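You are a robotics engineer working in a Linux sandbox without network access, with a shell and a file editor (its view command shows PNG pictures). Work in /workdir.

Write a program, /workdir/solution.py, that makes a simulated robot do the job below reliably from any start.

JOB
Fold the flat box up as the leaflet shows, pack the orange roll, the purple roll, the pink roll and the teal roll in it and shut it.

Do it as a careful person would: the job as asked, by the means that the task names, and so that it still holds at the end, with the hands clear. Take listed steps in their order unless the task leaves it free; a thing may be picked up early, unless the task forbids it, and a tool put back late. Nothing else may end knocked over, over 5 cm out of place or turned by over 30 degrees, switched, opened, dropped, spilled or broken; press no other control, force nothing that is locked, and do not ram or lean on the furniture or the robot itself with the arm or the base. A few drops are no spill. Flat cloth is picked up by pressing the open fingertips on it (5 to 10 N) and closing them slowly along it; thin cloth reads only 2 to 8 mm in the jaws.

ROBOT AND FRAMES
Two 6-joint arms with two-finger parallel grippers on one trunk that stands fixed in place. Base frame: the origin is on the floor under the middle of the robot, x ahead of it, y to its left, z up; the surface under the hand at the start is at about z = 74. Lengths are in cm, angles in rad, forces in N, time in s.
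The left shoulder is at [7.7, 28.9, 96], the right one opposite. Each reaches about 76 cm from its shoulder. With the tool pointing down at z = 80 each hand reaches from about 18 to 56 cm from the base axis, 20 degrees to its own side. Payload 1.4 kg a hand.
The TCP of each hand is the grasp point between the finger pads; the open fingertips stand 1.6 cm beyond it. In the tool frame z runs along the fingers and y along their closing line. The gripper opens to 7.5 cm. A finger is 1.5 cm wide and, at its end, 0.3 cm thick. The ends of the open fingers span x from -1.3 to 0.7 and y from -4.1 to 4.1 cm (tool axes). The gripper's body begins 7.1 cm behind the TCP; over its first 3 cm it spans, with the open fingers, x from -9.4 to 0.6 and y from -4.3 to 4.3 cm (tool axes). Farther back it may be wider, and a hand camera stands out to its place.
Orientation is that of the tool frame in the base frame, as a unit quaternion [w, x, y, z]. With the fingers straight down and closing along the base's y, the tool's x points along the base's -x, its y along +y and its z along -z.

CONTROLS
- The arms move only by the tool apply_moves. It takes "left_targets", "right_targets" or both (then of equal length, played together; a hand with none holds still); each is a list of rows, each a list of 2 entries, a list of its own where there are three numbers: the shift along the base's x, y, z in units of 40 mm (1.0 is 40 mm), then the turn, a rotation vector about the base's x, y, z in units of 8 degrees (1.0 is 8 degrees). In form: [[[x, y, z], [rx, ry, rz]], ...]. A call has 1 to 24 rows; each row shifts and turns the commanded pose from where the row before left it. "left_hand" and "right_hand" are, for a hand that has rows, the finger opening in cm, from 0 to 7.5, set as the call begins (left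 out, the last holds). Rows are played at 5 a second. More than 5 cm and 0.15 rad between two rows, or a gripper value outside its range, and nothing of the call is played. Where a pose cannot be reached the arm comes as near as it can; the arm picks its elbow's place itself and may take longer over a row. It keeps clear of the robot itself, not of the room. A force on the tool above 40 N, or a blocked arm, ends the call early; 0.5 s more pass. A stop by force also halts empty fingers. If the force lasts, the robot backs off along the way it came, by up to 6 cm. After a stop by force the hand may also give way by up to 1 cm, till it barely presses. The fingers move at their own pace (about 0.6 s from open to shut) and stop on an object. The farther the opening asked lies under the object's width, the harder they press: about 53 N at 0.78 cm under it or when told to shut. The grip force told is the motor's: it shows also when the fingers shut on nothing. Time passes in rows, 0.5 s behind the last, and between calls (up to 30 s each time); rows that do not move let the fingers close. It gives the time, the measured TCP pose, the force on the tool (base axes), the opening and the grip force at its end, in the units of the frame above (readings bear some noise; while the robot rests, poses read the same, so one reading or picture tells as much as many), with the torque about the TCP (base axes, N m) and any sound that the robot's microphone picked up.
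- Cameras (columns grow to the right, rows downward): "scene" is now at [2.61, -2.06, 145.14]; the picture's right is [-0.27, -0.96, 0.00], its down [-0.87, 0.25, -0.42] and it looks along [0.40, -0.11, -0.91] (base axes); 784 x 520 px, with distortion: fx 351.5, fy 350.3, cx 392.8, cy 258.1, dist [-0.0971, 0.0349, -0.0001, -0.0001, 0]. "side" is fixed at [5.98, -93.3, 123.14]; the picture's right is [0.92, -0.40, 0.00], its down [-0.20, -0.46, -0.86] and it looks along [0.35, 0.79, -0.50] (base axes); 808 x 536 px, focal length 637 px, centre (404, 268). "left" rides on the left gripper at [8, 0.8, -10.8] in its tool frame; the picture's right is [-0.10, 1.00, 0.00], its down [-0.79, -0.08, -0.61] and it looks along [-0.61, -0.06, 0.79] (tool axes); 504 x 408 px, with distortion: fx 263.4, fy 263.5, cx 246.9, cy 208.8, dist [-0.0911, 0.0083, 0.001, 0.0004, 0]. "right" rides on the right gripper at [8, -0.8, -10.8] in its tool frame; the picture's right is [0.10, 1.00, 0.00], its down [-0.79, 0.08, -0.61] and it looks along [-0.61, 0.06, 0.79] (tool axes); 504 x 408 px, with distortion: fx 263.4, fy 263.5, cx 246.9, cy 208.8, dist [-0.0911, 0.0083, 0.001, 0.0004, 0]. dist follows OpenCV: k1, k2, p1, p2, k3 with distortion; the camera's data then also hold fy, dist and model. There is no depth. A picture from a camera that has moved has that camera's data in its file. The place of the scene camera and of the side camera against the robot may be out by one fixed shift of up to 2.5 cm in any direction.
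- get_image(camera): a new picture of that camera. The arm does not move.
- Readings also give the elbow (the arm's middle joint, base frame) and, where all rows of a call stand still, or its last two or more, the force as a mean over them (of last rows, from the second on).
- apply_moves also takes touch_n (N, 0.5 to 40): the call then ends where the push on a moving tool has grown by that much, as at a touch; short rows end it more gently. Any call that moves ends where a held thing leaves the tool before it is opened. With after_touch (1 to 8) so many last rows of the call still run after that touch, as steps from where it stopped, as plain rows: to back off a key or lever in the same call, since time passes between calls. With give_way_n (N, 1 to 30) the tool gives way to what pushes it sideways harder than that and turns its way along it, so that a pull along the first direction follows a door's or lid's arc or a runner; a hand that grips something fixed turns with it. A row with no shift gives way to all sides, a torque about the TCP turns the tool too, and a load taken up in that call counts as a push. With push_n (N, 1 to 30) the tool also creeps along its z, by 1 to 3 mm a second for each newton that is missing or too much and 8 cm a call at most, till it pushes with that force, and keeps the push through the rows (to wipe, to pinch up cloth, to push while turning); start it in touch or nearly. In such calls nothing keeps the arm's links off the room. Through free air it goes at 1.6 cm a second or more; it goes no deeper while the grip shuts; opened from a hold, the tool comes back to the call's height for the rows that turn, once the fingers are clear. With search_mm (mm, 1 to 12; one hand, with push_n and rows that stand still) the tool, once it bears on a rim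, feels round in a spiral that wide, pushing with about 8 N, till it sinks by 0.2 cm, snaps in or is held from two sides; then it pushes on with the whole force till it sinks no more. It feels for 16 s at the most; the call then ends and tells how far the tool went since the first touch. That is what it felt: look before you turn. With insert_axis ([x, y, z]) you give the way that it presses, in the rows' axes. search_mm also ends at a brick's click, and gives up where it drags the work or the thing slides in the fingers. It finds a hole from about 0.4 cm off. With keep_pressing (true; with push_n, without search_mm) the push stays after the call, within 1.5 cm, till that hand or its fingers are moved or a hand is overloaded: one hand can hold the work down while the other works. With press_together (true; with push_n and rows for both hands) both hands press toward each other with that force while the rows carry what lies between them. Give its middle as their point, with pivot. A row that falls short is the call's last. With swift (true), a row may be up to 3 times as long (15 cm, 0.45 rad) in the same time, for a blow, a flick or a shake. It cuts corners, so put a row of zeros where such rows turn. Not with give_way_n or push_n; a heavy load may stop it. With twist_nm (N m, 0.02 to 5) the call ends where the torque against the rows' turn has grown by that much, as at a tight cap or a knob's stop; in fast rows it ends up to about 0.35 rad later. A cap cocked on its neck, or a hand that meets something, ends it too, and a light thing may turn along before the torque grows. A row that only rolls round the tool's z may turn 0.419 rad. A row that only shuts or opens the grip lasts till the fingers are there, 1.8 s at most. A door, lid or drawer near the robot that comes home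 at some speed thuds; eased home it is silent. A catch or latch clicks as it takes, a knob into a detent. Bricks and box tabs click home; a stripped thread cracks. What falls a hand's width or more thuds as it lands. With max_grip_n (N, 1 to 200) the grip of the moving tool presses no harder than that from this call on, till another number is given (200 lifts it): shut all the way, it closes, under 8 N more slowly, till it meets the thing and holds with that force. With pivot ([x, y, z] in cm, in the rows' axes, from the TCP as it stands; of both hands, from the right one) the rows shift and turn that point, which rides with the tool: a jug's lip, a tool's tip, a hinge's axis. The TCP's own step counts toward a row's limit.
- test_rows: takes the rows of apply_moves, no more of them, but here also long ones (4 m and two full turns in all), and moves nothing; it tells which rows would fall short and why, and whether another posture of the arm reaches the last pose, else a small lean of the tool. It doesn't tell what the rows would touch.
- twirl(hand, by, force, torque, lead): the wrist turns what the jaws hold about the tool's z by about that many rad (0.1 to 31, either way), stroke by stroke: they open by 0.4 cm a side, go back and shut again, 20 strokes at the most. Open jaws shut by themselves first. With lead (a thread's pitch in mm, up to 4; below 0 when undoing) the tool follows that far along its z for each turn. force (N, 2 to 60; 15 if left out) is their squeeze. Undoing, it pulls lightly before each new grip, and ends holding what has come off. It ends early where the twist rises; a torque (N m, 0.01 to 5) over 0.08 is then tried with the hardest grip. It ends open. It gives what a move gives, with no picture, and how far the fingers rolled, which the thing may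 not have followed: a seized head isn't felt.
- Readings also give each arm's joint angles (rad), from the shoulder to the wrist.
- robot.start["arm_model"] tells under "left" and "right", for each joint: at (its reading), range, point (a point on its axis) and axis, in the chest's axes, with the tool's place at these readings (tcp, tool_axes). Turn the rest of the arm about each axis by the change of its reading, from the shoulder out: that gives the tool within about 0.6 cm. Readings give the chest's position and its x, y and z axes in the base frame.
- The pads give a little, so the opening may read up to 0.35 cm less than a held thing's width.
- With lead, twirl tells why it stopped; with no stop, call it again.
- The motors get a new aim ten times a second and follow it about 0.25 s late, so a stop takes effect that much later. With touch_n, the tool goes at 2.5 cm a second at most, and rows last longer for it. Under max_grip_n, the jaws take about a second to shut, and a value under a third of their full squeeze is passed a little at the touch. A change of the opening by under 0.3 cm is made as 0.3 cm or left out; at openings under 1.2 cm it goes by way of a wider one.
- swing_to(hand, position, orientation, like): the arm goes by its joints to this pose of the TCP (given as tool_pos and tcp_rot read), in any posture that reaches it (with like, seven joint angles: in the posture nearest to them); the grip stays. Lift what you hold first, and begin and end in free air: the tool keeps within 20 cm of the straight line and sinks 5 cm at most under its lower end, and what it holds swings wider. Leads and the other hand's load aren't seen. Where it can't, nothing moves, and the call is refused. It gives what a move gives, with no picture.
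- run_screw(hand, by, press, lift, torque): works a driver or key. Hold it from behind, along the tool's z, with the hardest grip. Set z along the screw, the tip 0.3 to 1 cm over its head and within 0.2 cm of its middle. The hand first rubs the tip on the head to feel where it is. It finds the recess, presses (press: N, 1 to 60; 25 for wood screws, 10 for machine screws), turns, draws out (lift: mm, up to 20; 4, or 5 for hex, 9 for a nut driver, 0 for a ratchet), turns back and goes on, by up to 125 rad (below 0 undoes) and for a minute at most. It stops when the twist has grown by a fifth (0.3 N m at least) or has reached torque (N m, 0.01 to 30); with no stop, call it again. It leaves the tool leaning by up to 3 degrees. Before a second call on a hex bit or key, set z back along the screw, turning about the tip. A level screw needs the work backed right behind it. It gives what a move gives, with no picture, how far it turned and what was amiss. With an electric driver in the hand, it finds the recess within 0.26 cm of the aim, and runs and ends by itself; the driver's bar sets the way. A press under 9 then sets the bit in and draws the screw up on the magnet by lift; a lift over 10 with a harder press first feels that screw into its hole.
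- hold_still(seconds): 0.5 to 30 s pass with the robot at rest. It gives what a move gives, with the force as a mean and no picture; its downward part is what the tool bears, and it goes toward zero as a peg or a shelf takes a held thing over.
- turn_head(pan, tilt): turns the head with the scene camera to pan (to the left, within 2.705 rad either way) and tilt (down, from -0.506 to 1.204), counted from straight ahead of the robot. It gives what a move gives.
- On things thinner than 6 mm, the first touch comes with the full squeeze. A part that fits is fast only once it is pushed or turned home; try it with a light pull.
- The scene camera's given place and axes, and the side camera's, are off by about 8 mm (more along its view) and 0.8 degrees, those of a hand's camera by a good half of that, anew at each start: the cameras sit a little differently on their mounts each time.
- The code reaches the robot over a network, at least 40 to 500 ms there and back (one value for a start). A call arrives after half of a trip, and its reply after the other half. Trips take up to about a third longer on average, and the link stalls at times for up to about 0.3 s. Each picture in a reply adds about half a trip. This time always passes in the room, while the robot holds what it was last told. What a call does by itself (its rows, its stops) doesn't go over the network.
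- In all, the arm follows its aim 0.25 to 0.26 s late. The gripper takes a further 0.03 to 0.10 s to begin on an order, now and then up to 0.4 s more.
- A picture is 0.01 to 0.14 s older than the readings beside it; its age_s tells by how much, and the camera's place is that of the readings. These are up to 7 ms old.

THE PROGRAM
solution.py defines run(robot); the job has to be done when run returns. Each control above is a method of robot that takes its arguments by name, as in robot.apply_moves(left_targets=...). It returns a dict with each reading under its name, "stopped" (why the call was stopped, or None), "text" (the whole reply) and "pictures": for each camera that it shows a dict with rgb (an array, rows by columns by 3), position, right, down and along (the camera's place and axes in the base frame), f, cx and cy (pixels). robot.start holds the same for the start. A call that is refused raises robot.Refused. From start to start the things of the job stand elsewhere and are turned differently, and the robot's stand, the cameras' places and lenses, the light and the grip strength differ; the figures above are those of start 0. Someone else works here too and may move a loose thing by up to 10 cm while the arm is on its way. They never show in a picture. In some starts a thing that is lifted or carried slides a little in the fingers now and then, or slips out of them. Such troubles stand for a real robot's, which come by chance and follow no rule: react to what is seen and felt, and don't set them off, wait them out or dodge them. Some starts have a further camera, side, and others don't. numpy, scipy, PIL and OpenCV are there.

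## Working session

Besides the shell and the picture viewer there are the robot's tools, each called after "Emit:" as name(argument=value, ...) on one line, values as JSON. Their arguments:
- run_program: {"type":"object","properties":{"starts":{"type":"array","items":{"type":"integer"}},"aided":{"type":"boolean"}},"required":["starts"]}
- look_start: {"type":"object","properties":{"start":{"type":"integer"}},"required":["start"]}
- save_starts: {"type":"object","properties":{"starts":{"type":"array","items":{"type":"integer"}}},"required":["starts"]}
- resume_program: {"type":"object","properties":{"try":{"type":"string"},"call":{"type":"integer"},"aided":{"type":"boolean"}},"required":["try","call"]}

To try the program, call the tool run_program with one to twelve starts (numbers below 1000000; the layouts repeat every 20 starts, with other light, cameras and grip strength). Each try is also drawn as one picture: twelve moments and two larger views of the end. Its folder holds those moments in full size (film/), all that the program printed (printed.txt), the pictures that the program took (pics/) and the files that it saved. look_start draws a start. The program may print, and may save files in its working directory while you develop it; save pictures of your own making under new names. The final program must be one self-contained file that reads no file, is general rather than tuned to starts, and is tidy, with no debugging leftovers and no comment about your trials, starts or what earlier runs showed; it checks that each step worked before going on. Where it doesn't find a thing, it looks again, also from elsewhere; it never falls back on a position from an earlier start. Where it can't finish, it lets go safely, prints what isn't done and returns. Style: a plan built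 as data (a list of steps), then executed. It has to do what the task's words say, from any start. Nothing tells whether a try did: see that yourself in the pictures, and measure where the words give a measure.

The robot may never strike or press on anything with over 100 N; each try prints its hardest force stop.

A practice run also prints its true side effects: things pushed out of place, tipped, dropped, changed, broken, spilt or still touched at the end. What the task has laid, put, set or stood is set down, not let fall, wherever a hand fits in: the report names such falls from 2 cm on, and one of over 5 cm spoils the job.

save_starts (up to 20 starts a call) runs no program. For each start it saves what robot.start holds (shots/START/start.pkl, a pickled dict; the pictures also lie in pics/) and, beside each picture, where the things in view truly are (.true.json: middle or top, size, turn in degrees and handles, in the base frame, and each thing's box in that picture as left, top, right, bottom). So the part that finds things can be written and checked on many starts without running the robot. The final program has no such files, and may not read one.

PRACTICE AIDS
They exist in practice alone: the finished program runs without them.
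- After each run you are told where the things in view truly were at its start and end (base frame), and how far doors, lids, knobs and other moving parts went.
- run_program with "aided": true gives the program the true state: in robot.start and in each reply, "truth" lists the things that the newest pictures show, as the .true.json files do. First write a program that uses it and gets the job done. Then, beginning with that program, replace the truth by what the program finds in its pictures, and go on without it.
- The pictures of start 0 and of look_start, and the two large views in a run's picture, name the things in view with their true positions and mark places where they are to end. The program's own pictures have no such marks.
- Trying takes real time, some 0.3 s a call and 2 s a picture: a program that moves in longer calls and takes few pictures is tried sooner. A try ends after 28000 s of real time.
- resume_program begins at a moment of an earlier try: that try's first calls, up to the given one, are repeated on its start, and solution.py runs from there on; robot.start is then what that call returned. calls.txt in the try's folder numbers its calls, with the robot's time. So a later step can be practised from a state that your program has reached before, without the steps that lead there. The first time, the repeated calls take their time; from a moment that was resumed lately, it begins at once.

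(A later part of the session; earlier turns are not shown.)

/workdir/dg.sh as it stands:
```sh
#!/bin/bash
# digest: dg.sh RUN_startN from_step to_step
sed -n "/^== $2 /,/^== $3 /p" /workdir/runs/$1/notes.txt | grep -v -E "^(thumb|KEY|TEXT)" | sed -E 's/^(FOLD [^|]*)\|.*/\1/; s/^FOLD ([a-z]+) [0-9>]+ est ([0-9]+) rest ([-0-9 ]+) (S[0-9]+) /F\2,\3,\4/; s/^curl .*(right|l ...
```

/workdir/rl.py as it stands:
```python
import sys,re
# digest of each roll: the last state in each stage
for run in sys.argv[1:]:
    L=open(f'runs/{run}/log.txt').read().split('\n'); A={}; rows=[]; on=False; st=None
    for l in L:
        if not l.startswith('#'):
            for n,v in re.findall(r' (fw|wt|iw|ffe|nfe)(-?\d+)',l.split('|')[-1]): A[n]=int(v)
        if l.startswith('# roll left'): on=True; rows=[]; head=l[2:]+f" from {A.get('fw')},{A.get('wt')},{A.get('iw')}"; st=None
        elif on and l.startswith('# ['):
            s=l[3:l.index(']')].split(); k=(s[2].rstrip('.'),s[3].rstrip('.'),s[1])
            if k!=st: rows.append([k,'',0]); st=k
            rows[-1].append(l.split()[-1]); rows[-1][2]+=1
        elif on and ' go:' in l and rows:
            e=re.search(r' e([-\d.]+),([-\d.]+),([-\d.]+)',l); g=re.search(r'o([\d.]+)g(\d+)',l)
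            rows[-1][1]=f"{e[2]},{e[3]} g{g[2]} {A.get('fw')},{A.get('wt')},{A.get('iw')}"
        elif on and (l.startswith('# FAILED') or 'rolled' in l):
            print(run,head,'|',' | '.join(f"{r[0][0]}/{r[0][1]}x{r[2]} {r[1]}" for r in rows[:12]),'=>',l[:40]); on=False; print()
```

```bash
cd /workdir && cat src/g_pack.py src/b_where.py; sed -n 1,140p src/a_geom.py
```

```text
# ---------------------------------------------------------------- packing the rolls

SPOTS = {"orange": (-3.3, -3.3), "purple": (3.3, -3.3), "teal": (3.3, 3.3), "pink": (-3.3, 3.3)}
ON_ROLL, OVER_WALLS = vec(-.35, 0, TIP - .8), 5.5

# Points on a finger's lower part: x, distance beyond the pad, z (tool axes).
FINGER_POINTS = np.array([(x, y, z) for z, edge, thick in ((1.7, -.7, .28), (1, -1.4, .38), (0, -2.1, .55), (-1, -2.8, .75),
                                                            (-2, -3.5, 1.15), (-3.5, -4.5, 1.75), (-5, -5.8, 2.35))
                          for x in np.linspace(edge, .55, 5) for y in (0, thick)])


def on_roll(middle, heading, lean):
    return placed(vec(*middle[:2], ROLL_FLOOR + 1.45), tool(turn(UP, heading) @ X, 0, lean), ON_ROLL)


def grasp_ratings(robot, arm, colour, middle, lean, opening):
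    """For each heading of the jaws, how well the hand takes a roll at this place."""
    poses = [on_roll(middle, heading, lean) for heading in range(0, 360, 15)]
    q = np.array([joints_of(arm, [lifted(pose, by) for pose in poses]) for by in (0, OVER_WALLS)])
    finger = FINGER_POINTS + Y * opening / 2
    points = np.array([p + np.vstack([finger, finger * [1, -1, 1]]) @ R.T for p, R in poses])
    gaps = [robot.box.distances(points)[..., 1:].min(-1)]
    gaps += [cylinder_distance(points, place, ROLL_RADIUS, ROLL_FLOOR + ROLL_HEIGHT) for name, place in robot.rolls.items() if name != colour]
    room = robot.clearance(arm, q, opening, touching=NAMES + ["rolls"], other=False).min(0)
    return np.min([arm.margin(q).min(0) * 10 - .5, room, 2 * np.min(gaps, (0, 2)) - .3, np.full(len(poses), 1.8)], 0)


def plan_carry(robot, colour):
    """The arm, the lean and the two headings that take a roll to its place in the box."""
    options = []
    for arm in robot.arms.values():
        for lean in range(-35, 36, 7):
            takes = grasp_ratings(robot, arm, colour, robot.rolls[colour], lean, WIDE)
            puts = grasp_ratings(robot, arm, colour, robot.box.at((*SPOTS[colour], 0)), lean, 6.4)
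            room = min(takes.max(), puts.max())
            headings = [15 * ratings.argmax() for ratings in (takes, puts)]
            options.append((min(room * 2, room + 2 - abs(lean) / 35 + .3 * (arm.name == "left")), (arm, lean, *headings)))
    return max(options, key=lambda option: option[0])


def see_rolls(robot, view):
    """Note where the rolls are that show in a picture, and name them."""
    found = {colour: find_roll(view, colour) for colour in SPOTS}
    found = {colour: place for colour, place in found.items() if place is not None}
    robot.rolls.update(found)
    return found


def see_packed(robot, view):
    """Note which of the rolls in a picture lie at their places, clear of where the lid's wings and flap come down."""
    for colour, place in see_rolls(robot, view).items():
        place, leeway = robot.box.local(place), .5 * (colour in robot.packed)
        robot.packed.discard(colour)
        if np.abs(place).max() < 4.3 + leeway and np.linalg.norm(place - SPOTS[colour]) < 1.8 + leeway:
            robot.packed.add(colour)


def holds_roll(arm):
    return abs(arm.opening + .2 - 2 * ROLL_RADIUS) < .7


def set_down(robot, arm, pose):
    robot.move(arm, lifted(pose, OVER_WALLS - .5), lifted(pose, 2.9), step=.6, wait=1)
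    robot.settle(arm, .3)
    robot.move(arm, lifted(pose, -.4), step=.5, wait=3)
    robot.move(arm, grip=6.4, wait=4)
    robot.carrying = None
    robot.rise(arm, OVER_WALLS)


def carry(robot, colour):
    """Take a roll across its rim and set it down at its place in the box."""
    arm, lean, taking, putting = planned(robot, plan_carry, colour)
    note("pack", colour, arm.name, lean, taking, putting)
    expected, spot = robot.rolls[colour], vec(*SPOTS[colour], 0)
    robot.make_way(arm, [lifted(on_roll(*where, lean), 3) for where in ((expected, taking), (robot.box.at(spot), putting))])
    robot.travel(arm, lifted(on_roll(expected, taking, lean), OVER_WALLS), WIDE)
    if colour not in see_rolls(robot, robot.view(arm.name)) or np.linalg.norm(robot.rolls[colour] - expected) > 3:
        raise Failed(f"the {colour} roll is not where it was")
    grasp = on_roll(robot.rolls[colour], taking, lean)
    robot.move(arm, lifted(grasp, 2.6), step=1, wait=1)
    robot.settle(arm, .35)
    robot.move(arm, grasp, step=.6, wait=2)
    robot.move(arm, grip=0, squeeze=20, wait=6)
    if not holds_roll(arm):
        raise Failed(f"the fingers missed the {colour} roll")
    robot.carrying = arm, grasp
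    del robot.rolls[colour]
    robot.rise(arm, OVER_WALLS)
    robot.travel(arm, lifted(on_roll(robot.box.at(spot), putting, lean), OVER_WALLS))
    if not holds_roll(arm):
        raise Failed(f"the {colour} roll slipped")
    view = robot.view(arm.name)
    p, R = arm.now
    held = p + R @ ON_ROLL
    seen = find_roll(view, colour, held[2] - 1.45)
    askew = np.zeros(2) if seen is None else R[:2, 0] * np.clip((seen - held[:2]) @ R[:2, 0], -1.2, 1.2)
    trace("askew", askew, seen is None)
    robot.look(arm.name, view=view)
    set_down(robot, arm, on_roll(robot.box.at(spot)[:2] - askew, putting, lean))
    robot.move(arm, wait=1)
    see_packed(robot, robot.look(arm.name))


# ---------------------------------------------------------------- finding the things on the table

ROLL_RADIUS, ROLL_HEIGHT, ROLL_FLOOR = 2.7, 2.2, TABLE + .3


def find_roll(view, colour, floor=ROLL_FLOOR):
    """The middle of a roll that lies flat at this height; None if it is not seen."""
    mask = tinted(colours(view), colour).astype(np.uint8)
    _, _, stats, middles = cv2.connectedComponentsWithStats(cv2.morphologyEx(mask, cv2.MORPH_CLOSE, np.ones((3, 3))))
    mask = cv2.GaussianBlur(mask.astype(np.float32), (0, 0), 1)
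    ring = np.array([turn(UP, angle) @ X for angle in range(0, 360, 8)])
    best = .4, None
    for i in 1 + np.argsort(-stats[1:, 4])[:4]:
        middle = view.on_plane(middles[i], floor + 1.8)[0] - 1.8 * UP
        if stats[i, 4] < 40 or not 10 < middle[0] < 80 or abs(middle[1]) > 80:
            continue
        for step, count, band in ((.25, 10, .45), (.06, 5, .25)):
            rim = ROLL_RADIUS * ring + ROLL_HEIGHT * UP * (ring @ (view.eye - middle) < ROLL_RADIUS)[:, None]
            shifts = np.stack(np.meshgrid(*[np.arange(-count, count + 1) * step] * 2, 0), -1).reshape(-1, 3)
            inside, outside = (sample(mask, view.project((middle + shifts)[:, None] + rim + k * band * ring)) for k in (-1, 1))
            scores = (inside - outside).mean(1)
            middle = middle + shifts[scores.argmax()]
        best = max(best, (scores.max(), middle[:2]), key=lambda pair: pair[0])
    return best[1]


CELL = .5
MAP = np.stack(np.meshgrid(np.arange(10, 90, CELL), np.arange(-90, 50, CELL), TABLE, indexing="ij"), -1)[:, :, 0]
HIDDEN = MAP[..., 0] < 20       # the robot's own plate hides this much of the table


def from_above(view, image):
    """An image of the scene camera as a map of the table's plane."""
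    return sample(image.astype(np.float32), view.project(MAP))


def best_match(evidence, shapes, headings):
    """Where a stencil gathers most evidence, and what share of the best possible. shapes gives its weighted outlines at a heading."""
    best, half = (-np.inf, None), 70
    for heading in headings:
        stencil = np.zeros((2 * half + 1,) * 2, np.float32)
        for weight, outline in shapes(heading):
            cv2.fillPoly(stencil, [np.int32((outline[:, 1::-1] / CELL + half) * 16)], weight, shift=4)
        scores = cv2.filter2D(np.float32(evidence), -1, stencil, borderType=cv2.BORDER_CONSTANT) / np.abs(stencil).sum()
        cell = np.unravel_index(scores.argmax(), scores.shape)
        best = max(best, (scores[cell], vec(*MAP[cell][:2], heading)), key=lambda pair: pair[0])
    return best


def find_box(view, known=None):
    """The flat blank, or the box in a known shape and near a known place; None if it is not seen."""
    def shapes(heading):
        box = Box((*(known.place[:2] if known else (0, 0)), heading), known and known.angles)
        for name in NAMES:
            corners = box.on(name, OUTLINES[name]) - view.eye
            yield 1, view.eye + corners * (TABLE - view.eye[2]) / corners[:, 2:] - box.origin

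    evidence = (2 * from_above(view, tinted(colours(view), "card")) - 1) * ~HIDDEN
    share, place = best_match(evidence, shapes, known.place[2] + np.arange(-44, 45, 2) if known else np.arange(-180, 180, 2))
    return Box(place, known and known.angles) if share > .3 else None


def find_leaflet(view):
    """The middle of the leaflet's foot and the level way that it faces; None if it is not seen."""
    def shapes(heading):
        for weight, front, half in ((-1, -4, 25), (1, 0, 21.5)):
            corners = [(front, -half, 0), (front, half, 0), (7, half + 1, 0), (7, -half - 1, 0)]
            yield weight, np.array(corners) @ turn(UP, heading).T

    hsv = colours(view)
    bright = cv2.morphologyEx(from_above(view, hsv[..., 2]), cv2.MORPH_CLOSE, np.ones((3, 3)))
    bright = np.clip(8 * np.log(bright / np.median(bright[30:110, 60:240]) + .01) - 1.3, -1, 1)
    cream = cv2.blur(from_above(view, (np.abs(hsv[..., 0] - 45) < 35) & (hsv[..., 1] > .04)), (3, 3))
    evidence = np.minimum(bright, 2 * cream - .6) * (1 - from_above(view, tinted(hsv, "card"))) * ~HIDDEN
    share, place = best_match(evidence, shapes, np.arange(-40, 41, 2))
    return (vec(*place[:2], TABLE), -turn(UP, place[2]) @ X) if share > .2 else None
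import contextlib
import copy
import itertools

import cv2
import numpy as np
from scipy.spatial.transform import Rotation

# ---------------------------------------------------------------- geometry
# Lengths are in cm. Hinge angles and leans are in degrees, joint angles in radians.

TABLE = 74.0
X, Y, UP = np.eye(3)
HANDS = ("left", "right")


class Failed(Exception):
    """A step did not work."""


def vec(*values):
    return np.array(values, float)


def unit(v):
    return v / (np.linalg.norm(v, axis=-1, keepdims=True) + 1e-12)


def sin(degrees):
    return np.sin(np.radians(degrees))


def cos(degrees):
    return np.cos(np.radians(degrees))


def turn(axis, degrees):
    return cv2.Rodrigues(np.asarray(axis, float) * np.radians(degrees))[0]


def rotation_vector(R):
    return Rotation.from_matrix(R).as_rotvec()


def about(k, radians):
    """Rotations about base axis k, for an array of angles."""
    i, j = (k + 1) % 3, (k + 2) % 3
    R = np.zeros(np.shape(radians) + (3, 3))
    R[..., k, k] = 1
    R[..., i, i] = R[..., j, j] = np.cos(radians)
    R[..., j, i] = np.sin(radians)
    R[..., i, j] = -R[..., j, i]
    return R


def between(a, b, t):
    """The pose a share t of the way from pose a to pose b."""
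    return a[0] + (b[0] - a[0]) * t, cv2.Rodrigues(rotation_vector(b[1] @ a[1].T) * t)[0] @ a[1]


# ---------------------------------------------------------------- the arms' shape

SHOULDER, UPPER_ARM, FOREARM, WRIST = vec(2, 0, 0), vec(0, 0, 26.4), vec(24.5, 0, 6), vec(7.4, 0, 0)
WRIST_TO_TCP = vec(4.4, 0, 16.63)
TOOL_AT_ZERO = np.array([[0, 0, 1.0], [0, 1, 0], [-1, 0, 0]])
LOWEST = vec(-2.58, -1.536, -1.536, -1.536, -1.536, -2.059)
HIGHEST = vec(2.58, 2.059, 1.483, 1.536, 1.536, 2.059)
STRETCHED = vec(0, 0, .52, 0, 0, 0)     # plans keep this far from the lowest angles, where the elbow is straight
TIP = 1.8
WIDE = 7.4

# Balls (x, y, z, radius; tool axes) that cover a finger, counted from its pad, and the rest of the hand.
FINGER_BALLS = np.array([(x, y, z, r) for xs, y, z, r in (
    ((0,), .2, 1.0, .8), ((-.3, -1.6), .3, -.3, 1.0), ((-.4, -2.1, -3.5), .5, -2.0, 1.25),
    ((-.6, -3, -5.2), .9, -3.9, 1.5), ((-.7, -3.2, -5.7, -8), 1.2, -5.9, 1.7)) for x in xs])
HAND_BALLS = np.array([(x, y, -8.3, 2.4) for x in (-1.4, -4.4, -7.4) for y in (-2.4, 2.4)]
                      + [(-4.4, 0, z, 3.3) for z in (-10.5, -13.5, -16.5)]
                      + [(1, 0, -12.3, 1.5), (3.5, 0, -12.3, 1.5), (6, 0, -12.3, 1.5), (8.6, 0, -12.1, 2.4)])
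LINK_RADII = vec(4.2, 4.2, 4.2, 4.2, 4.2, 4.2, 4.2, 4.2, 4.6, 5.4, 4.4)
UPPER_BALLS = slice(2 * len(FINGER_BALLS), 2 * len(FINGER_BALLS) + 4)


class Linkage:
    """Kinematics of one arm. Joints are counted from the pose with the upper arm up and the hand ahead."""

    def __init__(self, base):
        self.base = base

    def frames(self, q):
        """Joint places, joint axes and the tool's pose."""
        yaw = about(2, q[..., 0])
        upper, fore, pitch = (yaw @ about(1, q[..., 1:n].sum(-1)) for n in (2, 3, 4))
        R = pitch @ about(2, q[..., 4]) @ about(0, q[..., 5]) @ TOOL_AT_ZERO
        shoulder = self.base + yaw @ SHOULDER
        elbow = shoulder + upper @ UPPER_ARM
        bend = elbow + fore @ FOREARM
        wrist = bend + pitch @ WRIST
        places = np.stack([self.base + 0 * wrist, shoulder, elbow, bend, wrist, wrist], -2)
        axes = np.stack([yaw[..., 2], yaw[..., 1], yaw[..., 1], yaw[..., 1], pitch[..., 2], R[..., 2]], -2)
        return places, axes, wrist + R @ WRIST_TO_TCP, R

    def pose(self, q):
        return self.frames(q)[2:]

    def jacobian(self, q, point=None):
        places, axes, p, _ = self.frames(q)
        return np.vstack([np.cross(axes, (p if point is None else point) - places).T, axes.T])

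    def joints(self, p, R):
        """The joints for a pose; beyond its length the arm is stretched toward it."""
        w = p - R @ WRIST_TO_TCP - self.base
        yaw = np.arctan2(w[..., 1], w[..., 0])
        M = about(2, -yaw) @ R @ TOOL_AT_ZERO.T
        pitch = np.arctan2(-M[..., 2, 0], M[..., 0, 0])
        out = np.hypot(w[..., 0], w[..., 1]) - SHOULDER[0] - WRIST[0] * np.cos(pitch)
        up = w[..., 2] + WRIST[0] * np.sin(pitch)
        a, b = UPPER_ARM[2], np.linalg.norm(FOREARM)
        c = (out ** 2 + up ** 2 - a * a - b * b) / (2 * a * b)
        bend = np.arccos(np.clip(c, -1, .99))
        shoulder = np.arctan2(out, up) - np.arctan2(b * np.sin(bend), a + b * np.cos(bend))
        elbow = bend - np.arctan2(FOREARM[0], FOREARM[2])
        return np.stack([yaw, shoulder, elbow, pitch - shoulder - elbow,
                         np.arcsin(np.clip(M[..., 1, 0], -1, 1)), np.arctan2(-M[..., 1, 2], M[..., 1, 1])], -1)

    def balls(self, q, opening):
        """Centres and radii of balls that cover the arm: the fingers first, the camera last."""
        places, axes, p, R = self.frames(q)
        shoulder, elbow, bend, wrist = (places[..., k, :] for k in (1, 2, 3, 4))
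        crook = elbow + about(2, q[..., 0]) @ about(1, q[..., 1] + q[..., 2]) @ vec(3, 0, 5.5)
        links = [shoulder + (elbow - shoulder) * t for t in (0, .25, .5, .75, 1)]
        links += [crook + (bend - crook) * t for t in (0, .25, .5, .75, 1)] + [wrist + 6.8 * axes[..., 4, :]]
        finger = FINGER_BALLS + [0, opening / 2, 0, 0]
        hand = np.vstack([finger, finger * [1, -1, 1, 1], HAND_BALLS])
        on_hand = p[..., None, :] + hand[:, :3] @ np.swapaxes(R, -1, -2)
        n = 2 * len(finger)
        centres = np.concatenate([on_hand[..., :n, :], np.stack(links, -2), on_hand[..., n:, :]], -2)
        return centres, np.r_[hand[:n, 3], LINK_RADII, hand[n:, 3]]


# ---------------------------------------------------------------- the box's shape
```

```bash
cd /workdir && python3 rl.py 110_start0 110_start5 110_start16 110_start9 110_start6 110_start1 | cut -c1-520; echo; python3 rl.py 110_start15 110_start3 110_start8 | cut -c1-420
```

```text
110_start0 roll left 0 -20 1 from 24,46,3 | -49/7.4x1 -0.7,0.9 g2 63,46,3 | -54/7.4x1 -0.5,0.8 g2 72,46,3 | -58/7.4x1 -0.4,0.8 g1 91,46,3 | -66/6.6x1 -0.1,-0.3 g1 83,46,3 | -66/5.8x1 -0.2,0.3 g1 88,46,3 | -66/5x1 -0.2,0.5 g1 91,46,3 | -64/4.3x1 -0.2,0.5 g0 91,46,3 | -52/3.7x2 -0.3,0.5 g0 91,50,3 | -38/3.5x1 -0.2,0.0 g0 91,74,8 | -26/3.4x1 -0.2,0.1 g0 91,80,9 | -16/3.2x1 -0.1,0.2 g1 91,90,11 | -5/3x4 -0.3,-0.4 g1 91,98,37 => # 622 rolled fs88/89 ns88/89 ffe90/89 fw

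110_start5 roll left 0 -20 1 from 17,61,1 | -49/7.4x1 -0.5,0.6 g2 49,61,1 | -54/7.4x1 -0.8,0.5 g2 68,61,1 | -58/7.4x1 -0.7,0.4 g2 83,61,1 | -66/6.6x1 -0.5,-0.3 g1 77,61,1 | -66/5.8x1 -0.5,0.1 g1 81,61,1 | -66/5x1 -0.6,0.3 g0 86,61,1 | -64/4.3x1 -0.6,0.5 g0 86,61,1 | -52/3.7x1 -0.5,0.3 g0 84,61,1 | -38/3.5x1 -0.6,0.3 g0 88,71,2 | -26/3.4x2 -0.6,0.4 g0 85,82,3 | -16/3.2x1 -0.4,0.2 g1 85,94,6 | -5/3x4 -0.6,-1.0 g2 88,98,50 => # 519 rolled fs88/89 ns88/89 ffe90/89 fw

110_start16 roll left -1.5 -20 1 from 17,55,3 | -49/7.4x1 -0.7,0.7 g2 53,55,3 | -54/7.4x1 -0.7,0.2 g2 65,55,3 | -58/7.4x1 -0.5,0.2 g2 81,55,3 | -66/6.6x1 -0.3,-0.2 g1 80,55,3 | -66/5.8x1 -0.5,0.2 g0 84,55,3 | -66/5x1 -0.6,0.3 g1 87,55,3 | -64/4.3x1 -0.6,0.8 g0 87,55,3 | -52/3.7x1 -0.5,0.2 g0 85,55,3 | -38/3.5x2 -0.7,0.4 g0 85,68,4 | -26/3.4x1 -0.6,0.0 g0 85,81,8 | -16/3.2x1 -0.6,0.0 g1 87,90,9 | -5/3x3 -0.7,0.3 g0 88,97,19 => # 593 rolled fs88/89 ns88/89 ffe90/89 fw

110_start9 roll left -1.5 -10 1 from 21,55,2 | -49/7.4x1 -0.9,1.3 g1 64,55,2 | -54/7.4x1 -1.0,1.1 g2 76,55,2 | -58/7.4x1 -0.7,0.5 g2 89,55,2 | -66/6.6x1 -0.4,-0.1 g0 83,55,2 | -66/5.8x1 -0.6,0.3 g1 87,55,2 | -66/5x1 -0.6,0.3 g0 89,55,2 | -64/4.3x1 -0.5,0.4 g0 89,55,2 | -52/3.7x2 -0.2,0.2 g1 85,55,2 | -38/3.5x1 -0.5,0.2 g0 91,63,7 | -26/3.4x2 -0.4,0.3 g0 91,74,9 | -16/3.2x2 -0.3,0.3 g1 91,87,9 | -5/3x4 -0.4,-2.0 g2 91,99,46 => # 889 rolled fs88/89 ns88/89 ffe90/89 fw

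110_start6 roll left -1.5 -20 1 from 22,54,5 | -49/7.4x1 -0.7,1.6 g2 62,54,5 | -54/7.4x1 -1.0,1.7 g1 83,54,5 | -58/7.4x1 -0.4,0.8 g1 91,54,5 | -66/6.6x1 -0.2,-0.1 g1 85,54,5 | -66/5.8x1 -0.2,0.3 g1 89,54,5 | -66/5x1 -0.2,0.5 g1 91,54,5 | -64/4.3x1 -0.2,0.5 g0 91,54,5 | -52/3.7x2 -0.1,0.3 g1 86,57,5 | -38/3.5x1 -0.4,0.2 g0 91,69,9 | -26/3.4x2 -0.2,0.2 g1 87,80,10 | -16/3.2x1 -0.3,0.3 g0 90,85,13 | -5/3x5 -0.3,-0.8 g0 90,98,43 => # 664 rolled fs88/89 ns88/89 ffe90/89 fw

110_start1 roll left 1.5 -20 1 from 27,40,5 | -49/7.4x1 -0.8,1.4 g2 63,40,5 | -54/7.4x1 -0.7,1.3 g2 78,40,5 | -58/7.4x1 -0.3,0.7 g2 91,40,5 | -66/6.6x1 -0.2,-0.2 g1 88,40,5 | -66/5.8x1 -0.1,0.3 g1 91,40,5 | -66/5x1 -0.1,0.3 g0 91,40,5 | -64/4.3x1 -0.1,0.2 g0 91,40,5 | -52/3.7x2 -0.2,0.5 g1 91,47,6 | -38/3.5x1 -0.2,0.1 g0 91,67,13 | -26/3.4x1 -0.2,0.2 g0 91,74,16 | -16/3.2x2 -0.2,0.7 g1 91,76,19 | -5/3x1 -0.3,-1.3 g2 91,98,45 => # 896 rolled fs88/89 ns88/89 ffe90/89 fw


110_start15 roll left 0 -30 1 from 25,45,4 | -49/7.4x1 -0.5,1.1 g2 53,45,4 | -54/7.4x1 -0.8,1.0 g2 80,45,4 | -58/7.4x1 -0.1,0.1 g2 91,43,4 | -66/6.6x2 0.1,-0.6 g1 85,43,4 | -66/5.8x1 0.0,0.1 g1 79,42,4 | -66/5x1 -0.4,1.2 g2 91,42,4 | -64/4.3x1 -0.4,1.6 g0 91,42,4 | -52/3.7x2 -0.5,1.6 g0 92,42,4 | -38/3.5x2 -0.7,2.0 g0 92,43,8 | -26/3.4x2 -0.9,2.8 g0 94,54,7 | -16/3.2x2 -1.0,2.8 g0 94,62,11 | -5/3x9 -1.1,3.5 g0 93,71,

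110_start15 roll left 0 -30 1 from 53,47,9 | -49/7.4x1 -2.9,4.5 g0 84,47,9 | -54/7.4x1 -3.2,4.6 g0 80,57,9 | -58/7.4x1 -3.0,3.4 g0 80,71,12 | -66/6.6x1 -2.6,2.8 g0 78,78,15 | -66/5.8x1 -2.6,2.9 g0 76,80,14 | -66/5x1 -2.7,2.9 g0 74,80,14 | -64/4.3x1 -2.7,2.8 g0 71,82,15 | -52/3.7x2 -2.9,2.6 g0 71,82,16 | -38/3.5x2 -3.2,1.8 g0 73,90,20 | -26/3.4x2 -3.3,1.4 g0 74,82,34 | -16/3.2x2 -3.6,0.7 g0 76,73,50 | -5/3x1 -3.5,0.1 

110_start15 roll left 0 -30 1 from 42,44,35 | -49/7.4x1 -3.0,4.5 g0 69,48,35 | -54/7.4x1 -3.3,4.0 g0 53,48,36 | -58/7.4x1 -3.0,3.3 g0 51,53,42 | -66/6.6x1 -2.6,2.5 g0 38,64,52 | -66/5.8x1 -2.6,2.5 g0 36,64,52 | -66/5x1 -2.6,2.5 g0 36,64,52 | -64/4.3x1 -2.6,2.5 g0 36,64,52 | -52/3.7x2 -2.6,1.9 g0 35,64,52 | -38/3.5x2 -2.3,1.4 g0 34,64,54 | -26/3.4x1 -1.3,-1.6 g0 0,74,76 | -16/3.2x1 0.3,-0.9 g0 0,61,65 | -5/3x1 -0.6,-1

110_start15 roll left 0 -20 1 from 14,50,40 | -49/7.4x1 -1.1,1.3 g2 62,50,40 | -54/7.4x1 -1.5,1.6 g1 81,46,38 | -58/7.4x1 -1.3,1.6 g0 91,44,38 | -66/6.6x1 -1.2,2.0 g0 91,44,38 | -66/5.8x1 -1.4,2.3 g0 89,47,38 | -66/5x1 -1.5,2.4 g0 80,52,40 | -64/4.3x1 -1.6,2.5 g0 72,56,42 | -52/3.7x2 -1.9,2.4 g0 71,57,43 | -38/3.5x2 -2.1,2.2 g0 69,62,51 | -26/3.4x2 -2.6,2.1 g0 76,62,65 | -16/3.2x2 -2.8,2.3 g0 77,62,66 | -5/3x1 -3.8,-

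110_start15 roll left 0 -30 1 from 48,53,41 | -49/7.4x1 -2.0,3.4 g0 82,52,41 | -54/7.4x1 -3.2,4.0 g0 48,52,41 | -58/7.4x1 -2.9,2.9 g0 47,57,43 | -66/6.6x1 -2.4,2.5 g0 36,65,52 | -66/5.8x1 -2.5,2.5 g0 36,65,52 | -66/5x1 -2.6,2.5 g0 36,65,52 | -64/4.3x1 -2.6,2.5 g0 32,65,52 | -52/3.7x2 -2.0,1.6 g0 25,64,53 | -38/3.5x2 -0.7,0.0 g0 7,67,58 | -26/3.4x1 -0.5,-1.1 g0 0,72,64 | -16/3.2x1 -0.4,-1.5 g0 0,73,66 | -5/3x1 -0.3,-1

110_start15 roll left 0 -30 1 from 14,41,31 | -49/7.4x1 -1.5,1.2 g2 66,41,31 | -54/7.4x1 -1.9,2.3 g0 86,41,31 | -58/7.4x1 -2.4,3.2 g0 55,58,44 | -66/6.6x1 -2.3,2.4 g0 24,65,52 | -66/5.8x1 -2.3,2.3 g0 20,65,52 | -66/5x1 -2.3,2.2 g0 17,66,52 | -64/4.3x1 -2.4,2.0 g0 15,66,54 | -52/3.7x2 -1.8,1.2 g0 10,65,54 | -38/3.5x1 -1.2,-0.1 g0 0,67,59 | -26/3.4x1 -0.8,-0.5 g0 0,67,57 | -16/3.2x1 -0.3,-0.8 g0 0,64,58 | -5/3x1 -0.5,-

110_start3 roll left -1.5 -10 1 from 8,58,7 | -49/7.4x1 -0.3,1.5 g2 42,66,7 | -54/7.4x1 -1.6,2.7 g0 37,85,12 | -58/7.4x1 -1.3,2.0 g0 37,95,14 | -66/6.6x1 -1.1,1.6 g0 24,106,17 | -66/5.8x1 -1.2,1.8 g0 22,103,16 | -66/5x1 -1.3,1.9 g0 17,98,16 | -64/4.3x1 -1.4,2.1 g0 14,89,14 | -52/3.7x2 -1.1,0.9 g0 7,72,11 | -38/3.5x1 0.0,-0.8 g0 0,64,11 | -26/3.4x1 0.5,-2.1 g0 8,51,8 | -16/3.2x1 1.3,-2.2 g0 9,51,8 | -5/3x1 0.7,-1.8 g0

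110_start3 roll left -1.5 -10 1 from 9,51,8 | -49/7.4x1 -1.4,2.8 g1 35,80,11 | -54/7.4x1 -1.9,2.9 g0 32,88,13 | -58/7.4x1 -1.6,2.1 g0 30,98,15 | -66/6.6x1 -1.2,1.3 g0 1,62,10 | -66/5.8x1 -1.2,1.4 g0 1,63,10 | -66/5x1 -1.1,1.4 g0 1,63,10 | -64/4.3x1 -1.3,1.6 g0 4,61,10 | -52/3.7x2 -1.0,0.5 g0 5,58,10 | -38/3.5x1 -0.2,-1.3 g0 5,50,8 | -26/3.4x1 0.4,-1.5 g0 8,50,8 | -16/3.2x1 1.0,-1.6 g0 8,50,8 | -5/3x1 0.7,-1.4 g0 8,50

110_start3 roll left 0 -10 1 from 8,50,8 | -49/7.4x1 -1.5,2.8 g0 32,81,12 | -54/7.4x1 -1.8,3.0 g1 30,88,13 | -58/7.4x1 -1.6,2.2 g0 29,97,15 | -66/6.6x1 -1.3,1.2 g0 3,60,9 | -66/5.8x1 -1.3,1.4 g0 5,60,9 | -66/5x1 -1.4,1.5 g0 6,61,9 | -64/4.3x1 -1.5,1.6 g0 7,60,9 | -52/3.7x2 -1.0,0.5 g0 7,60,9 | -38/3.5x1 -0.1,-1.2 g0 5,51,8 | -26/3.4x1 0.5,-1.4 g0 8,50,8 | -16/3.2x1 1.2,-1.6 g0 8,50,8 | -5/3x1 0.9,-1.4 g0 8,50,8 => # 

110_start3 roll left 0 -10 1 from 8,50,8 | -49/7.4x1 -1.4,2.5 g0 32,82,11 | -54/7.4x1 -1.8,2.7 g0 30,89,13 | -58/7.4x1 -1.5,2.0 g0 30,98,15 | -66/6.6x1 -1.2,1.1 g0 2,60,9 | -66/5.8x1 -1.3,1.3 g0 4,60,9 | -66/5x1 -1.1,1.2 g0 2,62,9 | -64/4.3x1 -1.3,1.3 g0 2,62,9 | -52/3.7x2 -0.9,0.2 g0 5,57,9 | -38/3.5x1 -0.6,-0.8 g0 7,53,8 | -26/3.4x1 -0.2,-0.9 g0 8,52,8 | -16/3.2x1 0.6,-1.1 g0 8,52,8 | -5/3x1 0.5,-1.1 g0 8,52,8 => #

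110_start3 roll left 0 -10 1 from 8,52,8 | -49/7.4x1 -1.1,2.2 g1 33,80,11 | -54/7.4x1 -1.7,2.4 g0 31,90,13 | -58/7.4x1 -1.4,1.7 g0 31,100,15 | -66/6.6x1 -1.0,1.3 g0 17,109,17 | -66/5.8x1 -1.2,1.5 g0 17,106,17 | -66/5x1 -1.3,1.7 g0 14,98,15 | -64/4.3x1 -1.3,1.7 g0 7,85,12 | -52/3.7x2 -1.1,0.3 g0 5,59,9 | -38/3.5x1 -0.6,-0.7 g0 7,54,8 | -26/3.4x1 -0.1,-0.9 g0 8,54,8 | -16/3.2x1 0.6,-1.2 g0 8,54,8 | -5/3x1 0.6,-1.2 g0 8

110_start3 roll left 0 -10 1 from 8,54,8 | -49/7.4x1 -1.4,2.5 g0 32,83,11 | -54/7.4x1 -1.8,2.7 g0 30,89,13 | -58/7.4x1 -1.5,2.0 g0 28,100,15 | -66/6.6x1 -1.2,1.1 g0 2,61,9 | -66/5.8x1 -1.4,1.3 g0 4,61,9 | -66/5x1 -1.4,1.4 g0 4,65,9 | -64/4.3x1 -1.5,1.4 g0 6,64,9 | -52/3.7x2 -0.9,0.2 g0 5,59,9 | -38/3.5x1 -0.5,-0.7 g0 7,55,8 | -26/3.4x1 0.1,-0.9 g0 8,54,8 | -16/3.2x1 0.7,-1.1 g0 8,54,8 | -5/3x1 0.5,-1.0 g0 8,54,8 => #

110_start3 roll left 0 -10 1 from 8,54,8 | -49/7.4x1 -1.2,2.3 g1 34,81,10 | -54/7.4x1 -1.7,2.6 g0 31,89,13 | -58/7.4x1 -1.4,1.9 g0 31,99,14 | -66/6.6x1 -1.2,1.0 g0 2,62,9 | -66/5.8x1 -1.3,1.2 g0 3,64,9 | -66/5x1 -1.3,1.2 g0 3,67,9 | -64/4.3x1 -1.4,1.2 g0 3,67,9 | -52/3.7x2 -1.0,0.3 g0 5,60,9 | -38/3.5x1 -0.5,-0.7 g0 7,55,8 | -26/3.4x1 0.1,-0.8 g0 8,54,8 | -16/3.2x1 0.6,-1.1 g0 8,54,8 | -5/3x1 0.6,-1.0 g0 8,54,8 => # 

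110_start8 roll left -1.5 -30 1 from 30,1,46 | -49/7.4x1 -1.0,-0.3 g3 52,1,46 | -54/7.4x4 -1.5,0.7 g1 84,1,46 | -58/7.4x1 -0.9,1.8 g2 90,1,46 | -66/6.6x1 -1.9,3.6 g0 83,4,66 | -66/5.8x1 -2.0,3.5 g0 75,6,81 | -66/5x1 -2.0,2.8 g0 71,8,96 | -64/4.3x1 -2.2,2.8 g0 69,8,97 | -52/3.7x2 -2.4,2.7 g0 72,8,97 | -38/3.5x2 -3.1,2.8 g0 80,8,98 | -26/3.4x2 -3.6,0.9 g0 90,12,120 | -16/3.2x2 -3.5,0.6 g0 90,11,126 | -5/3x2 -4.3,-0.1 g

110_start8 roll left 0 -30 1 from 32,-1,60 | -49/7.4x1 -1.1,0.1 g2 62,-1,61 | -54/7.4x1 -0.6,-0.4 g3 70,-1,61 | -58/7.4x3 -0.1,-0.3 g3 91,-1,61 | -66/6.6x1 -0.5,3.3 g2 94,0,61 | -66/5.8x1 -0.5,3.0 g2 94,0,61 | -66/5x1 -0.2,1.9 g0 94,0,61 | -64/4.3x1 -0.2,2.0 g0 94,0,61 | -52/3.7x2 -0.3,1.8 g0 94,0,61 | -38/3.5x2 -0.4,2.1 g0 94,0,61 | -26/3.4x2 -0.8,2.7 g0 94,0,71 | -16/3.2x2 -1.0,2.7 g0 94,2,81 | -5/3x9 -1.2,3.4 g0 9

110_start8 roll left 0 -30 1 from 55,2,76 | -49/7.4x4 -3.2,8.8 g0 55,2,76 | -54/7.4x1 -3.0,5.8 g0 55,2,76 | -58/7.4x1 -2.6,3.4 g0 50,2,90 | -66/6.6x1 -2.4,2.6 g0 37,5,110 | -66/5.8x1 -2.5,2.6 g0 37,5,110 | -66/5x1 -2.5,2.6 g0 36,5,110 | -64/4.3x1 -2.5,2.5 g0 34,5,111 | -52/3.7x2 -2.0,1.7 g0 30,5,109 | -38/3.5x1 -1.4,0.3 g0 20,5,118 | -26/3.4x1 -0.8,-0.3 g0 20,5,113 | -16/3.2x1 -0.3,-0.6 g0 20,5,111 | -5/3x1 -0.1,-0.8

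110_start8 roll left 0 -20 1 from 24,0,61 | -49/7.4x1 -0.9,1.3 g2 60,0,61 | -54/7.4x1 -1.0,1.0 g2 77,0,61 | -58/7.4x1 -0.6,0.3 g1 91,0,61 | -66/6.6x3 -0.2,-0.5 g2 80,0,61 | -66/5.8x1 -0.5,0.7 g1 91,0,61 | -66/5x1 -0.6,1.4 g1 91,0,61 | -64/4.3x1 -0.6,1.7 g0 92,0,61 | -52/3.7x2 -0.6,1.6 g0 92,0,61 | -38/3.5x2 -0.6,1.8 g0 90,0,61 | -26/3.4x2 -0.8,2.2 g0 90,1,74 | -16/3.2x2 -1.0,0.9 g9 92,4,103 | -5/3x1 -0.5,-1.5 g1 90,1

110_start8 roll left -1.5 -20 1 from 52,4,82 | -49/7.4x1 -1.4,1.8 g1 88,4,82 | -54/7.4x1 -1.0,1.8 g1 91,4,82 | -58/7.4x1 -0.1,1.5 g1 92,4,82 | -66/6.6x1 0.1,1.6 g0 92,4,82 | -66/5.8x1 0.1,0.4 g0 91,4,82 | -66/5x1 0.2,0.0 g1 91,4,82 | -64/4.3x1 0.2,-0.2 g2 91,4,82 | -52/3.7x1 0.2,-0.4 g1 89,4,88 | -38/3.5x1 0.2,-0.4 g2 91,6,100 | -26/3.4x1 0.0,-0.3 g1 91,6,105 | -16/3.2x1 0.2,-0.1 g1 90,8,114 | -5/3x3 0.1,-0.2 g18 90,

110_start8 roll left -1.5 -20 1 from 52,1,82 | -49/7.4x1 -1.2,1.2 g2 86,1,82 | -54/7.4x1 -0.8,1.7 g2 91,1,82 | -58/7.4x1 0.1,1.5 g1 92,1,82 | -66/6.6x1 0.2,1.6 g0 92,2,82 | -66/5.8x1 0.1,1.6 g0 92,2,82 | -66/5x1 0.2,1.6 g0 92,2,82 | -64/4.3x1 0.2,1.7 g0 92,2,82 | -52/3.7x2 0.2,1.7 g0 92,2,82 | -38/3.5x2 0.1,1.6 g0 92,2,82 | -26/3.4x2 -0.2,2.2 g0 91,2,82 | -16/3.2x2 -0.4,2.5 g0 91,4,84 | -5/3x9 -0.3,2.8 g0 91,6,96 => 

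110_start8 roll left 0 -20 1 from 52,4,82 | -49/7.4x1 -1.8,1.3 g1 86,4,82 | -54/7.4x1 -1.3,1.7 g2 91,4,82 | -58/7.4x1 -0.6,1.5 g0 93,4,82 | -66/6.6x1 -0.4,1.6 g0 93,4,82 | -66/5.8x1 -0.5,1.6 g0 93,4,82 | -66/5x1 -0.5,1.6 g0 93,4,82 | -64/4.3x1 -0.5,1.7 g0 93,4,82 | -52/3.7x2 -0.5,1.7 g0 93,4,82 | -38/3.5x2 -0.5,1.7 g0 92,4,82 | -26/3.4x2 -0.7,2.1 g0 92,4,82 | -16/3.2x2 -0.9,2.4 g0 91,4,84 | -5/3x9 -1.0,3.0 g0 91,7,96
```

```bash
cd /workdir && for s in 3 8 15; do echo "--- $s"; ./dg.sh 110_start$s 10 12 | cut -c1-2600; done
```

```text
--- 3

== 10 call 484;F5,6 -1,S13;F12,14 1,S8;F14,15 1,S10;F16,19 1,S6;room 0.48 1 [ 37.5 -14. -15. ];slide;raise left -1.5 -20 1 30 1.3;brace right [ 0. -6. 0.3] [ 0.3 0.7 -0.7];647 done 368s cpu 33 fw8/23 wt58/53 iw7/0 B39,-15,-13 d0.5,0.6,0.2;
== 11 call 647;roll left -1.5 -10 1;FAILED the fingers missed the inner wall;670 failed nfe82/91 fw9/50 wt50/50 iw8/40 B38,-15,-12 d0.5,-0.6,0.8;roll left -1.5 -10 1;brace right [ 0. -4. 0.3] [ 0.4 0.3 -0.9];FAILED the fingers missed the inner wall;717 failed B38,-15,-12 d0.6,-0.8,0.6;roll left 0 -10 1;brace right [-0. -4. 0.3] [ 0.4 0.3 -0.9];FAILED the fingers missed the inner wall;762 failed B38,-14,-13 d0.6,-0.8,-0.2;roll left 0 -10 1;brace right [-0. -4. 0.3] [ 0.4 0.3 -0.9];FAILED the fingers missed the inner wall;808 failed B38,-14,-13 d0.4,-0.8,-0.2;roll left 0 -10 1;brace right [ 0. -4. 0.3] [ 0.4 0.3 -0.9];FAILED the fingers missed the inner wall;855 failed wt54/50 B37,-14,-13 d0.3,-0.8,0.2;roll left 0 -10 1;brace right [-0. -4. 0.3] [ 0.2 0.4 -0.9];FAILED the fingers missed the inner wall;903 failed B37,-14,-13 d0.4,-0.8,0.4;roll left 0 -10 1;brace right [-0. -4. 0.3] [ 0.2 0.4 -0.9];FAILED the fingers missed the inner wall;954 failed B37,-13,-13 d0.4,-0.7,0.5;954 done 1571s cpu 445 B37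,-13,-13 d0.4,-0.7,0.5;
--- 8

== 10 call 680;F0,0 -0,S13;room 0 1 [ 39. -26. 0.];slide;F5,-0 11,S25;F7,1 16,S8;F8,0 17,S10;F10,0 18,S6;F12,0 18,S18;F14,0 19,S8;F16,0 21,S10;room 0 0.65 [ 37.5 -24. -30. ];slide;slide;slide;room 0 1 [ 37.5 -24. -35. ];slide;slide;raise left -1.5 -30 1 25 1.3;brace right [ 3. -2. 0.3] [ 0. 0.6 -0.8];1035 done 752s cpu 78 ns78/82 fw30/23 wt-0/50 iw46/0 B39,-23,-31 d1.0,1.6,1.2;
== 11 call 1035;roll left -1.5 -30 1;STOP 1049 2 (left hand): the arm was blocked (hand on something outside);STOP 1054 2 (right hand): the force on the tool passed its limit at 40 N (the readings are from after the;STOP 1066 2 (left hand): the arm was blocked (hand on something outside);STOP 1070 2 (left hand): the arm was blocked (hand on something outside);STOP 1074 2 (left hand): the arm was blocked (hand on something outside);STOP 1078 2 (left hand): the arm was blocked (hand on something outside);STOP 1083 2 (left hand): the arm was blocked (hand on something outside);STOP 1087 2 (left hand): the arm was blocked (hand on something outside);STOP 1091 2 (left hand): the arm was blocked (hand on something outside);FAILED the fingers missed the inner wall;1098 failed fs87/81 ns87/82 ffe89/84 nfe89/78 fw88/50 wt8/50 iw128/40 B38,-23,-27 d0.2,1.1,4.3;vantage 0.2;1111 front fs83/81 ffe84/84 nfe80/78 fw42/59 wt1/35 iw70/4 B39,-22,-28 d0.9,0.5,1.3;room 0.65 0.93 [ 36. -20. -25.];slide;raise left 0 -30 1 30 2.2;brace right [-0. -6. 0.3] [ 0.3 0.5 -0.8];roll left 0 -30 1;FAILED the inner wall does not go down;1204 failed fs80/81 ns79/82 ffe117/84 nfe112/78 fw94/50 wt8/50 iw89/40 B38,-20,-25 d1.2,1.0,0.5;vantage 0.2;1217 front ffe84/84 nfe80/78 fw54/47 wt2/57 iw76/45 B38,-20,-25 d1.0,0.9,0.2;roll left 0 -30 1;brace right [-0. -4. 0.3] [ 0.3 0.4 -0.9];STOP 1238 2 (left hand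): the arm was blocked (hand on something outside);FAILED the fingers missed the inner wall;1262 failed nfe72/78 fw34/50 wt2/50 iw76/40 B38,-20,-25 d1.4,1.4,1.4;vantage 0.2;1275 front wt1/37 iw70/4 B38,-20,-25 d0.9,0.6,0.8;room 0.61 0.94 [ 33. -20. -25.];slide;raise left -3 -20 1 30 2.2;brace right [-0. -6. 0.3] [ 0.3 0.5 -0.8];roll left 0 -20 1;STOP 1349 2 (left hand): the held thing left the tool;1375 rolled fs88/89 ns88/89 ffe89/89 nfe89/89 fw85/52 wt6/57 iw125/40 B37,-20,-23 d1.4,0.0,0.9;FAILED the tabs do not go into their slots;1375 failed B37,-20,-23 d1.4,0.0,0.9;vantage 0.2;1382 front fs83/89 ffe84/89 nfe83/89 fw52/46 iw82/39 B37,-20,-23 d1.1,0.9,0.4;roll left -1.5 -20 1;brace right [-0. -4. 0.3] [ 0.3 0.4 -0.9];1433 rolled ffe89/89 nfe89/89 fw86/52 wt1/57 iw124/40 B37,-19,-22 d1.4,0.1,1.5;FAILED the tabs do not go into their slots;1433 failed B37,-19,-22 d1.4,0.1,1.5;vantage 0.2;1440 front ffe84/89 nfe83/89 fw52/46 iw82/37 B37,-19,-22 d1.2,0.9,1.0;roll left -1.5 -20 1;brace right [-3. -2. 0.3] [-0. 0.8 -0.5];FAILED the inner wall does not go down;1481 failed ns83/89 ffe91/89 nfe90/89 fw91/50 wt7/50 iw96/40 B38,-19,-23 d1.6,1.4,1.1;vantage 0.2;1495 front ffe84/89 nfe82/89 fw52/47 wt4/
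--- 15

== 10 call 553;F12,10 -1,S13;F14,17 -1,S8;F16,24 0,S10;room -0.0 0.84 [ 34.5 -20. -20. ];slide;slide;raise left 1.5 -30 1 25 1.3;brace right [ 0. -6. 0.3] [ 0.3 0.4 -0.9];710 done 351s cpu 50 fs74/83 ffe66/84 fw25/23 wt46/50 iw4/0 B38,-20,-16 d-1.5,1.0,0.1;
== 11 call 710;roll left 0 -30 1;STOP 722 2 (right hand): the force on the tool passed its limit at 40 N (the readings are from after the;FAILED the inner wall does not go down;747 failed fs85/83 ffe112/84 nfe115/91 fw92/50 wt71/50 iw18/40 B37,-20,-16 d-2.0,0.2,0.5;vantage 0.2;760 front ffe83/84 nfe87/91 fw53/49 wt47/57 iw9/42 B37,-20,-16 d-1.1,0.6,0.8;roll left 0 -30 1;brace right [ 0. -4. 0.3] [ 0.3 0.4 -0.9];STOP 788 2 (left hand): the arm was blocked (hand on something outside);STOP 793 2 (left hand): the arm was blocked (hand on something outside);STOP 798 2 (left hand): the arm was blocked (hand on something outside);STOP 803 2 (left hand): the arm was blocked (hand on something outside);STOP 808 2 (left hand): the arm was blocked (hand on something outside);STOP 813 2 (left hand): the arm was blocked (hand on something outside);STOP 817 8 (left hand): the arm was blocked (hand on something outside);FAILED the fingers missed the inner wall;824 failed fs89/83 ns89/81 ffe89/84 fw84/50 wt74/50 iw62/40 B38,-20,-16 d-0.6,1.3,1.7;vantage 0.2;837 front fs85/83 ns84/81 ffe80/84 fbe80/89 fw42/46 wt44/57 iw35/43 B38,-19,-19 d-1.0,0.7,1.3;roll left 0 -30 1;brace right [-3. -2. 0.3] [-0. 0.8 -0.5];STOP 865 2 (left hand): the arm was blocked;STOP 869 2 (left hand): the arm was blocked;FAILED the fingers missed the inner wall;877 failed ffe66/84 fw14/50 wt50/50 iw40/40 B38,-19,-19 d-0.9,1.0,1.4;roll left 0 -20 1;brace right [-3. -2. 0.3] [-0. 0.8 -0.5];STOP 922 2 (left hand): the arm was blocked;FAILED the fingers missed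 the inner wall;930 failed fs89/83 ns89/81 ffe89/84 fw88/50 wt87/50 iw73/40 B38,-19,-19 d0.5,-0.3,1.1;vantage 0.2;944 front fs85/83 ns84/81 ffe82/84 fw48/50 wt53/57 iw41/36 B38,-19,-20 d-0.8,0.9,1.1;roll left 0 -30 1;brace right [-3. -2. 0.3] [-0. 0.8 -0.5];FAILED the fingers missed the inner wall;985 failed fs82/83 ffe66/84 fw16/50 wt53/50 iw41/40 B38,-19,-20 d-0.5,1.3,1.1;vantage 0.2;999 front fw16/56 wt53/35 iw41/4 B38,-19,-20 d-0.6,0.7,1.8;raise left 0 -30 1 30 2.2;brace right [-0. -6. 0.3] [ 0.4 0.6 -0.7];STOP 1026 4 (left hand): the held thing left the tool;roll left 0 -30 1;FAILED the fingers missed the inner wall;1065 failed fs79/83 ns78/81 fw14/50 wt53/50 iw41/40 B39,-18,-19 d-0.7,0.4,0.9;vantage 0.2;1078 front wt49/35 iw39/4 B39,-18,-19 d-0.4,0.8,1.8;raise left 0 -30 1 30 2.2;brace right [ 0. -6. 0.3] [ 0.4 0.5 -0.7];FAILED UNSEEN;1093 failed B40,-18,-18 d0.2,1.0,2.8;1093 done 1363s cpu 260 B40,-18,-18 d0.2,1.0,2.8;
```

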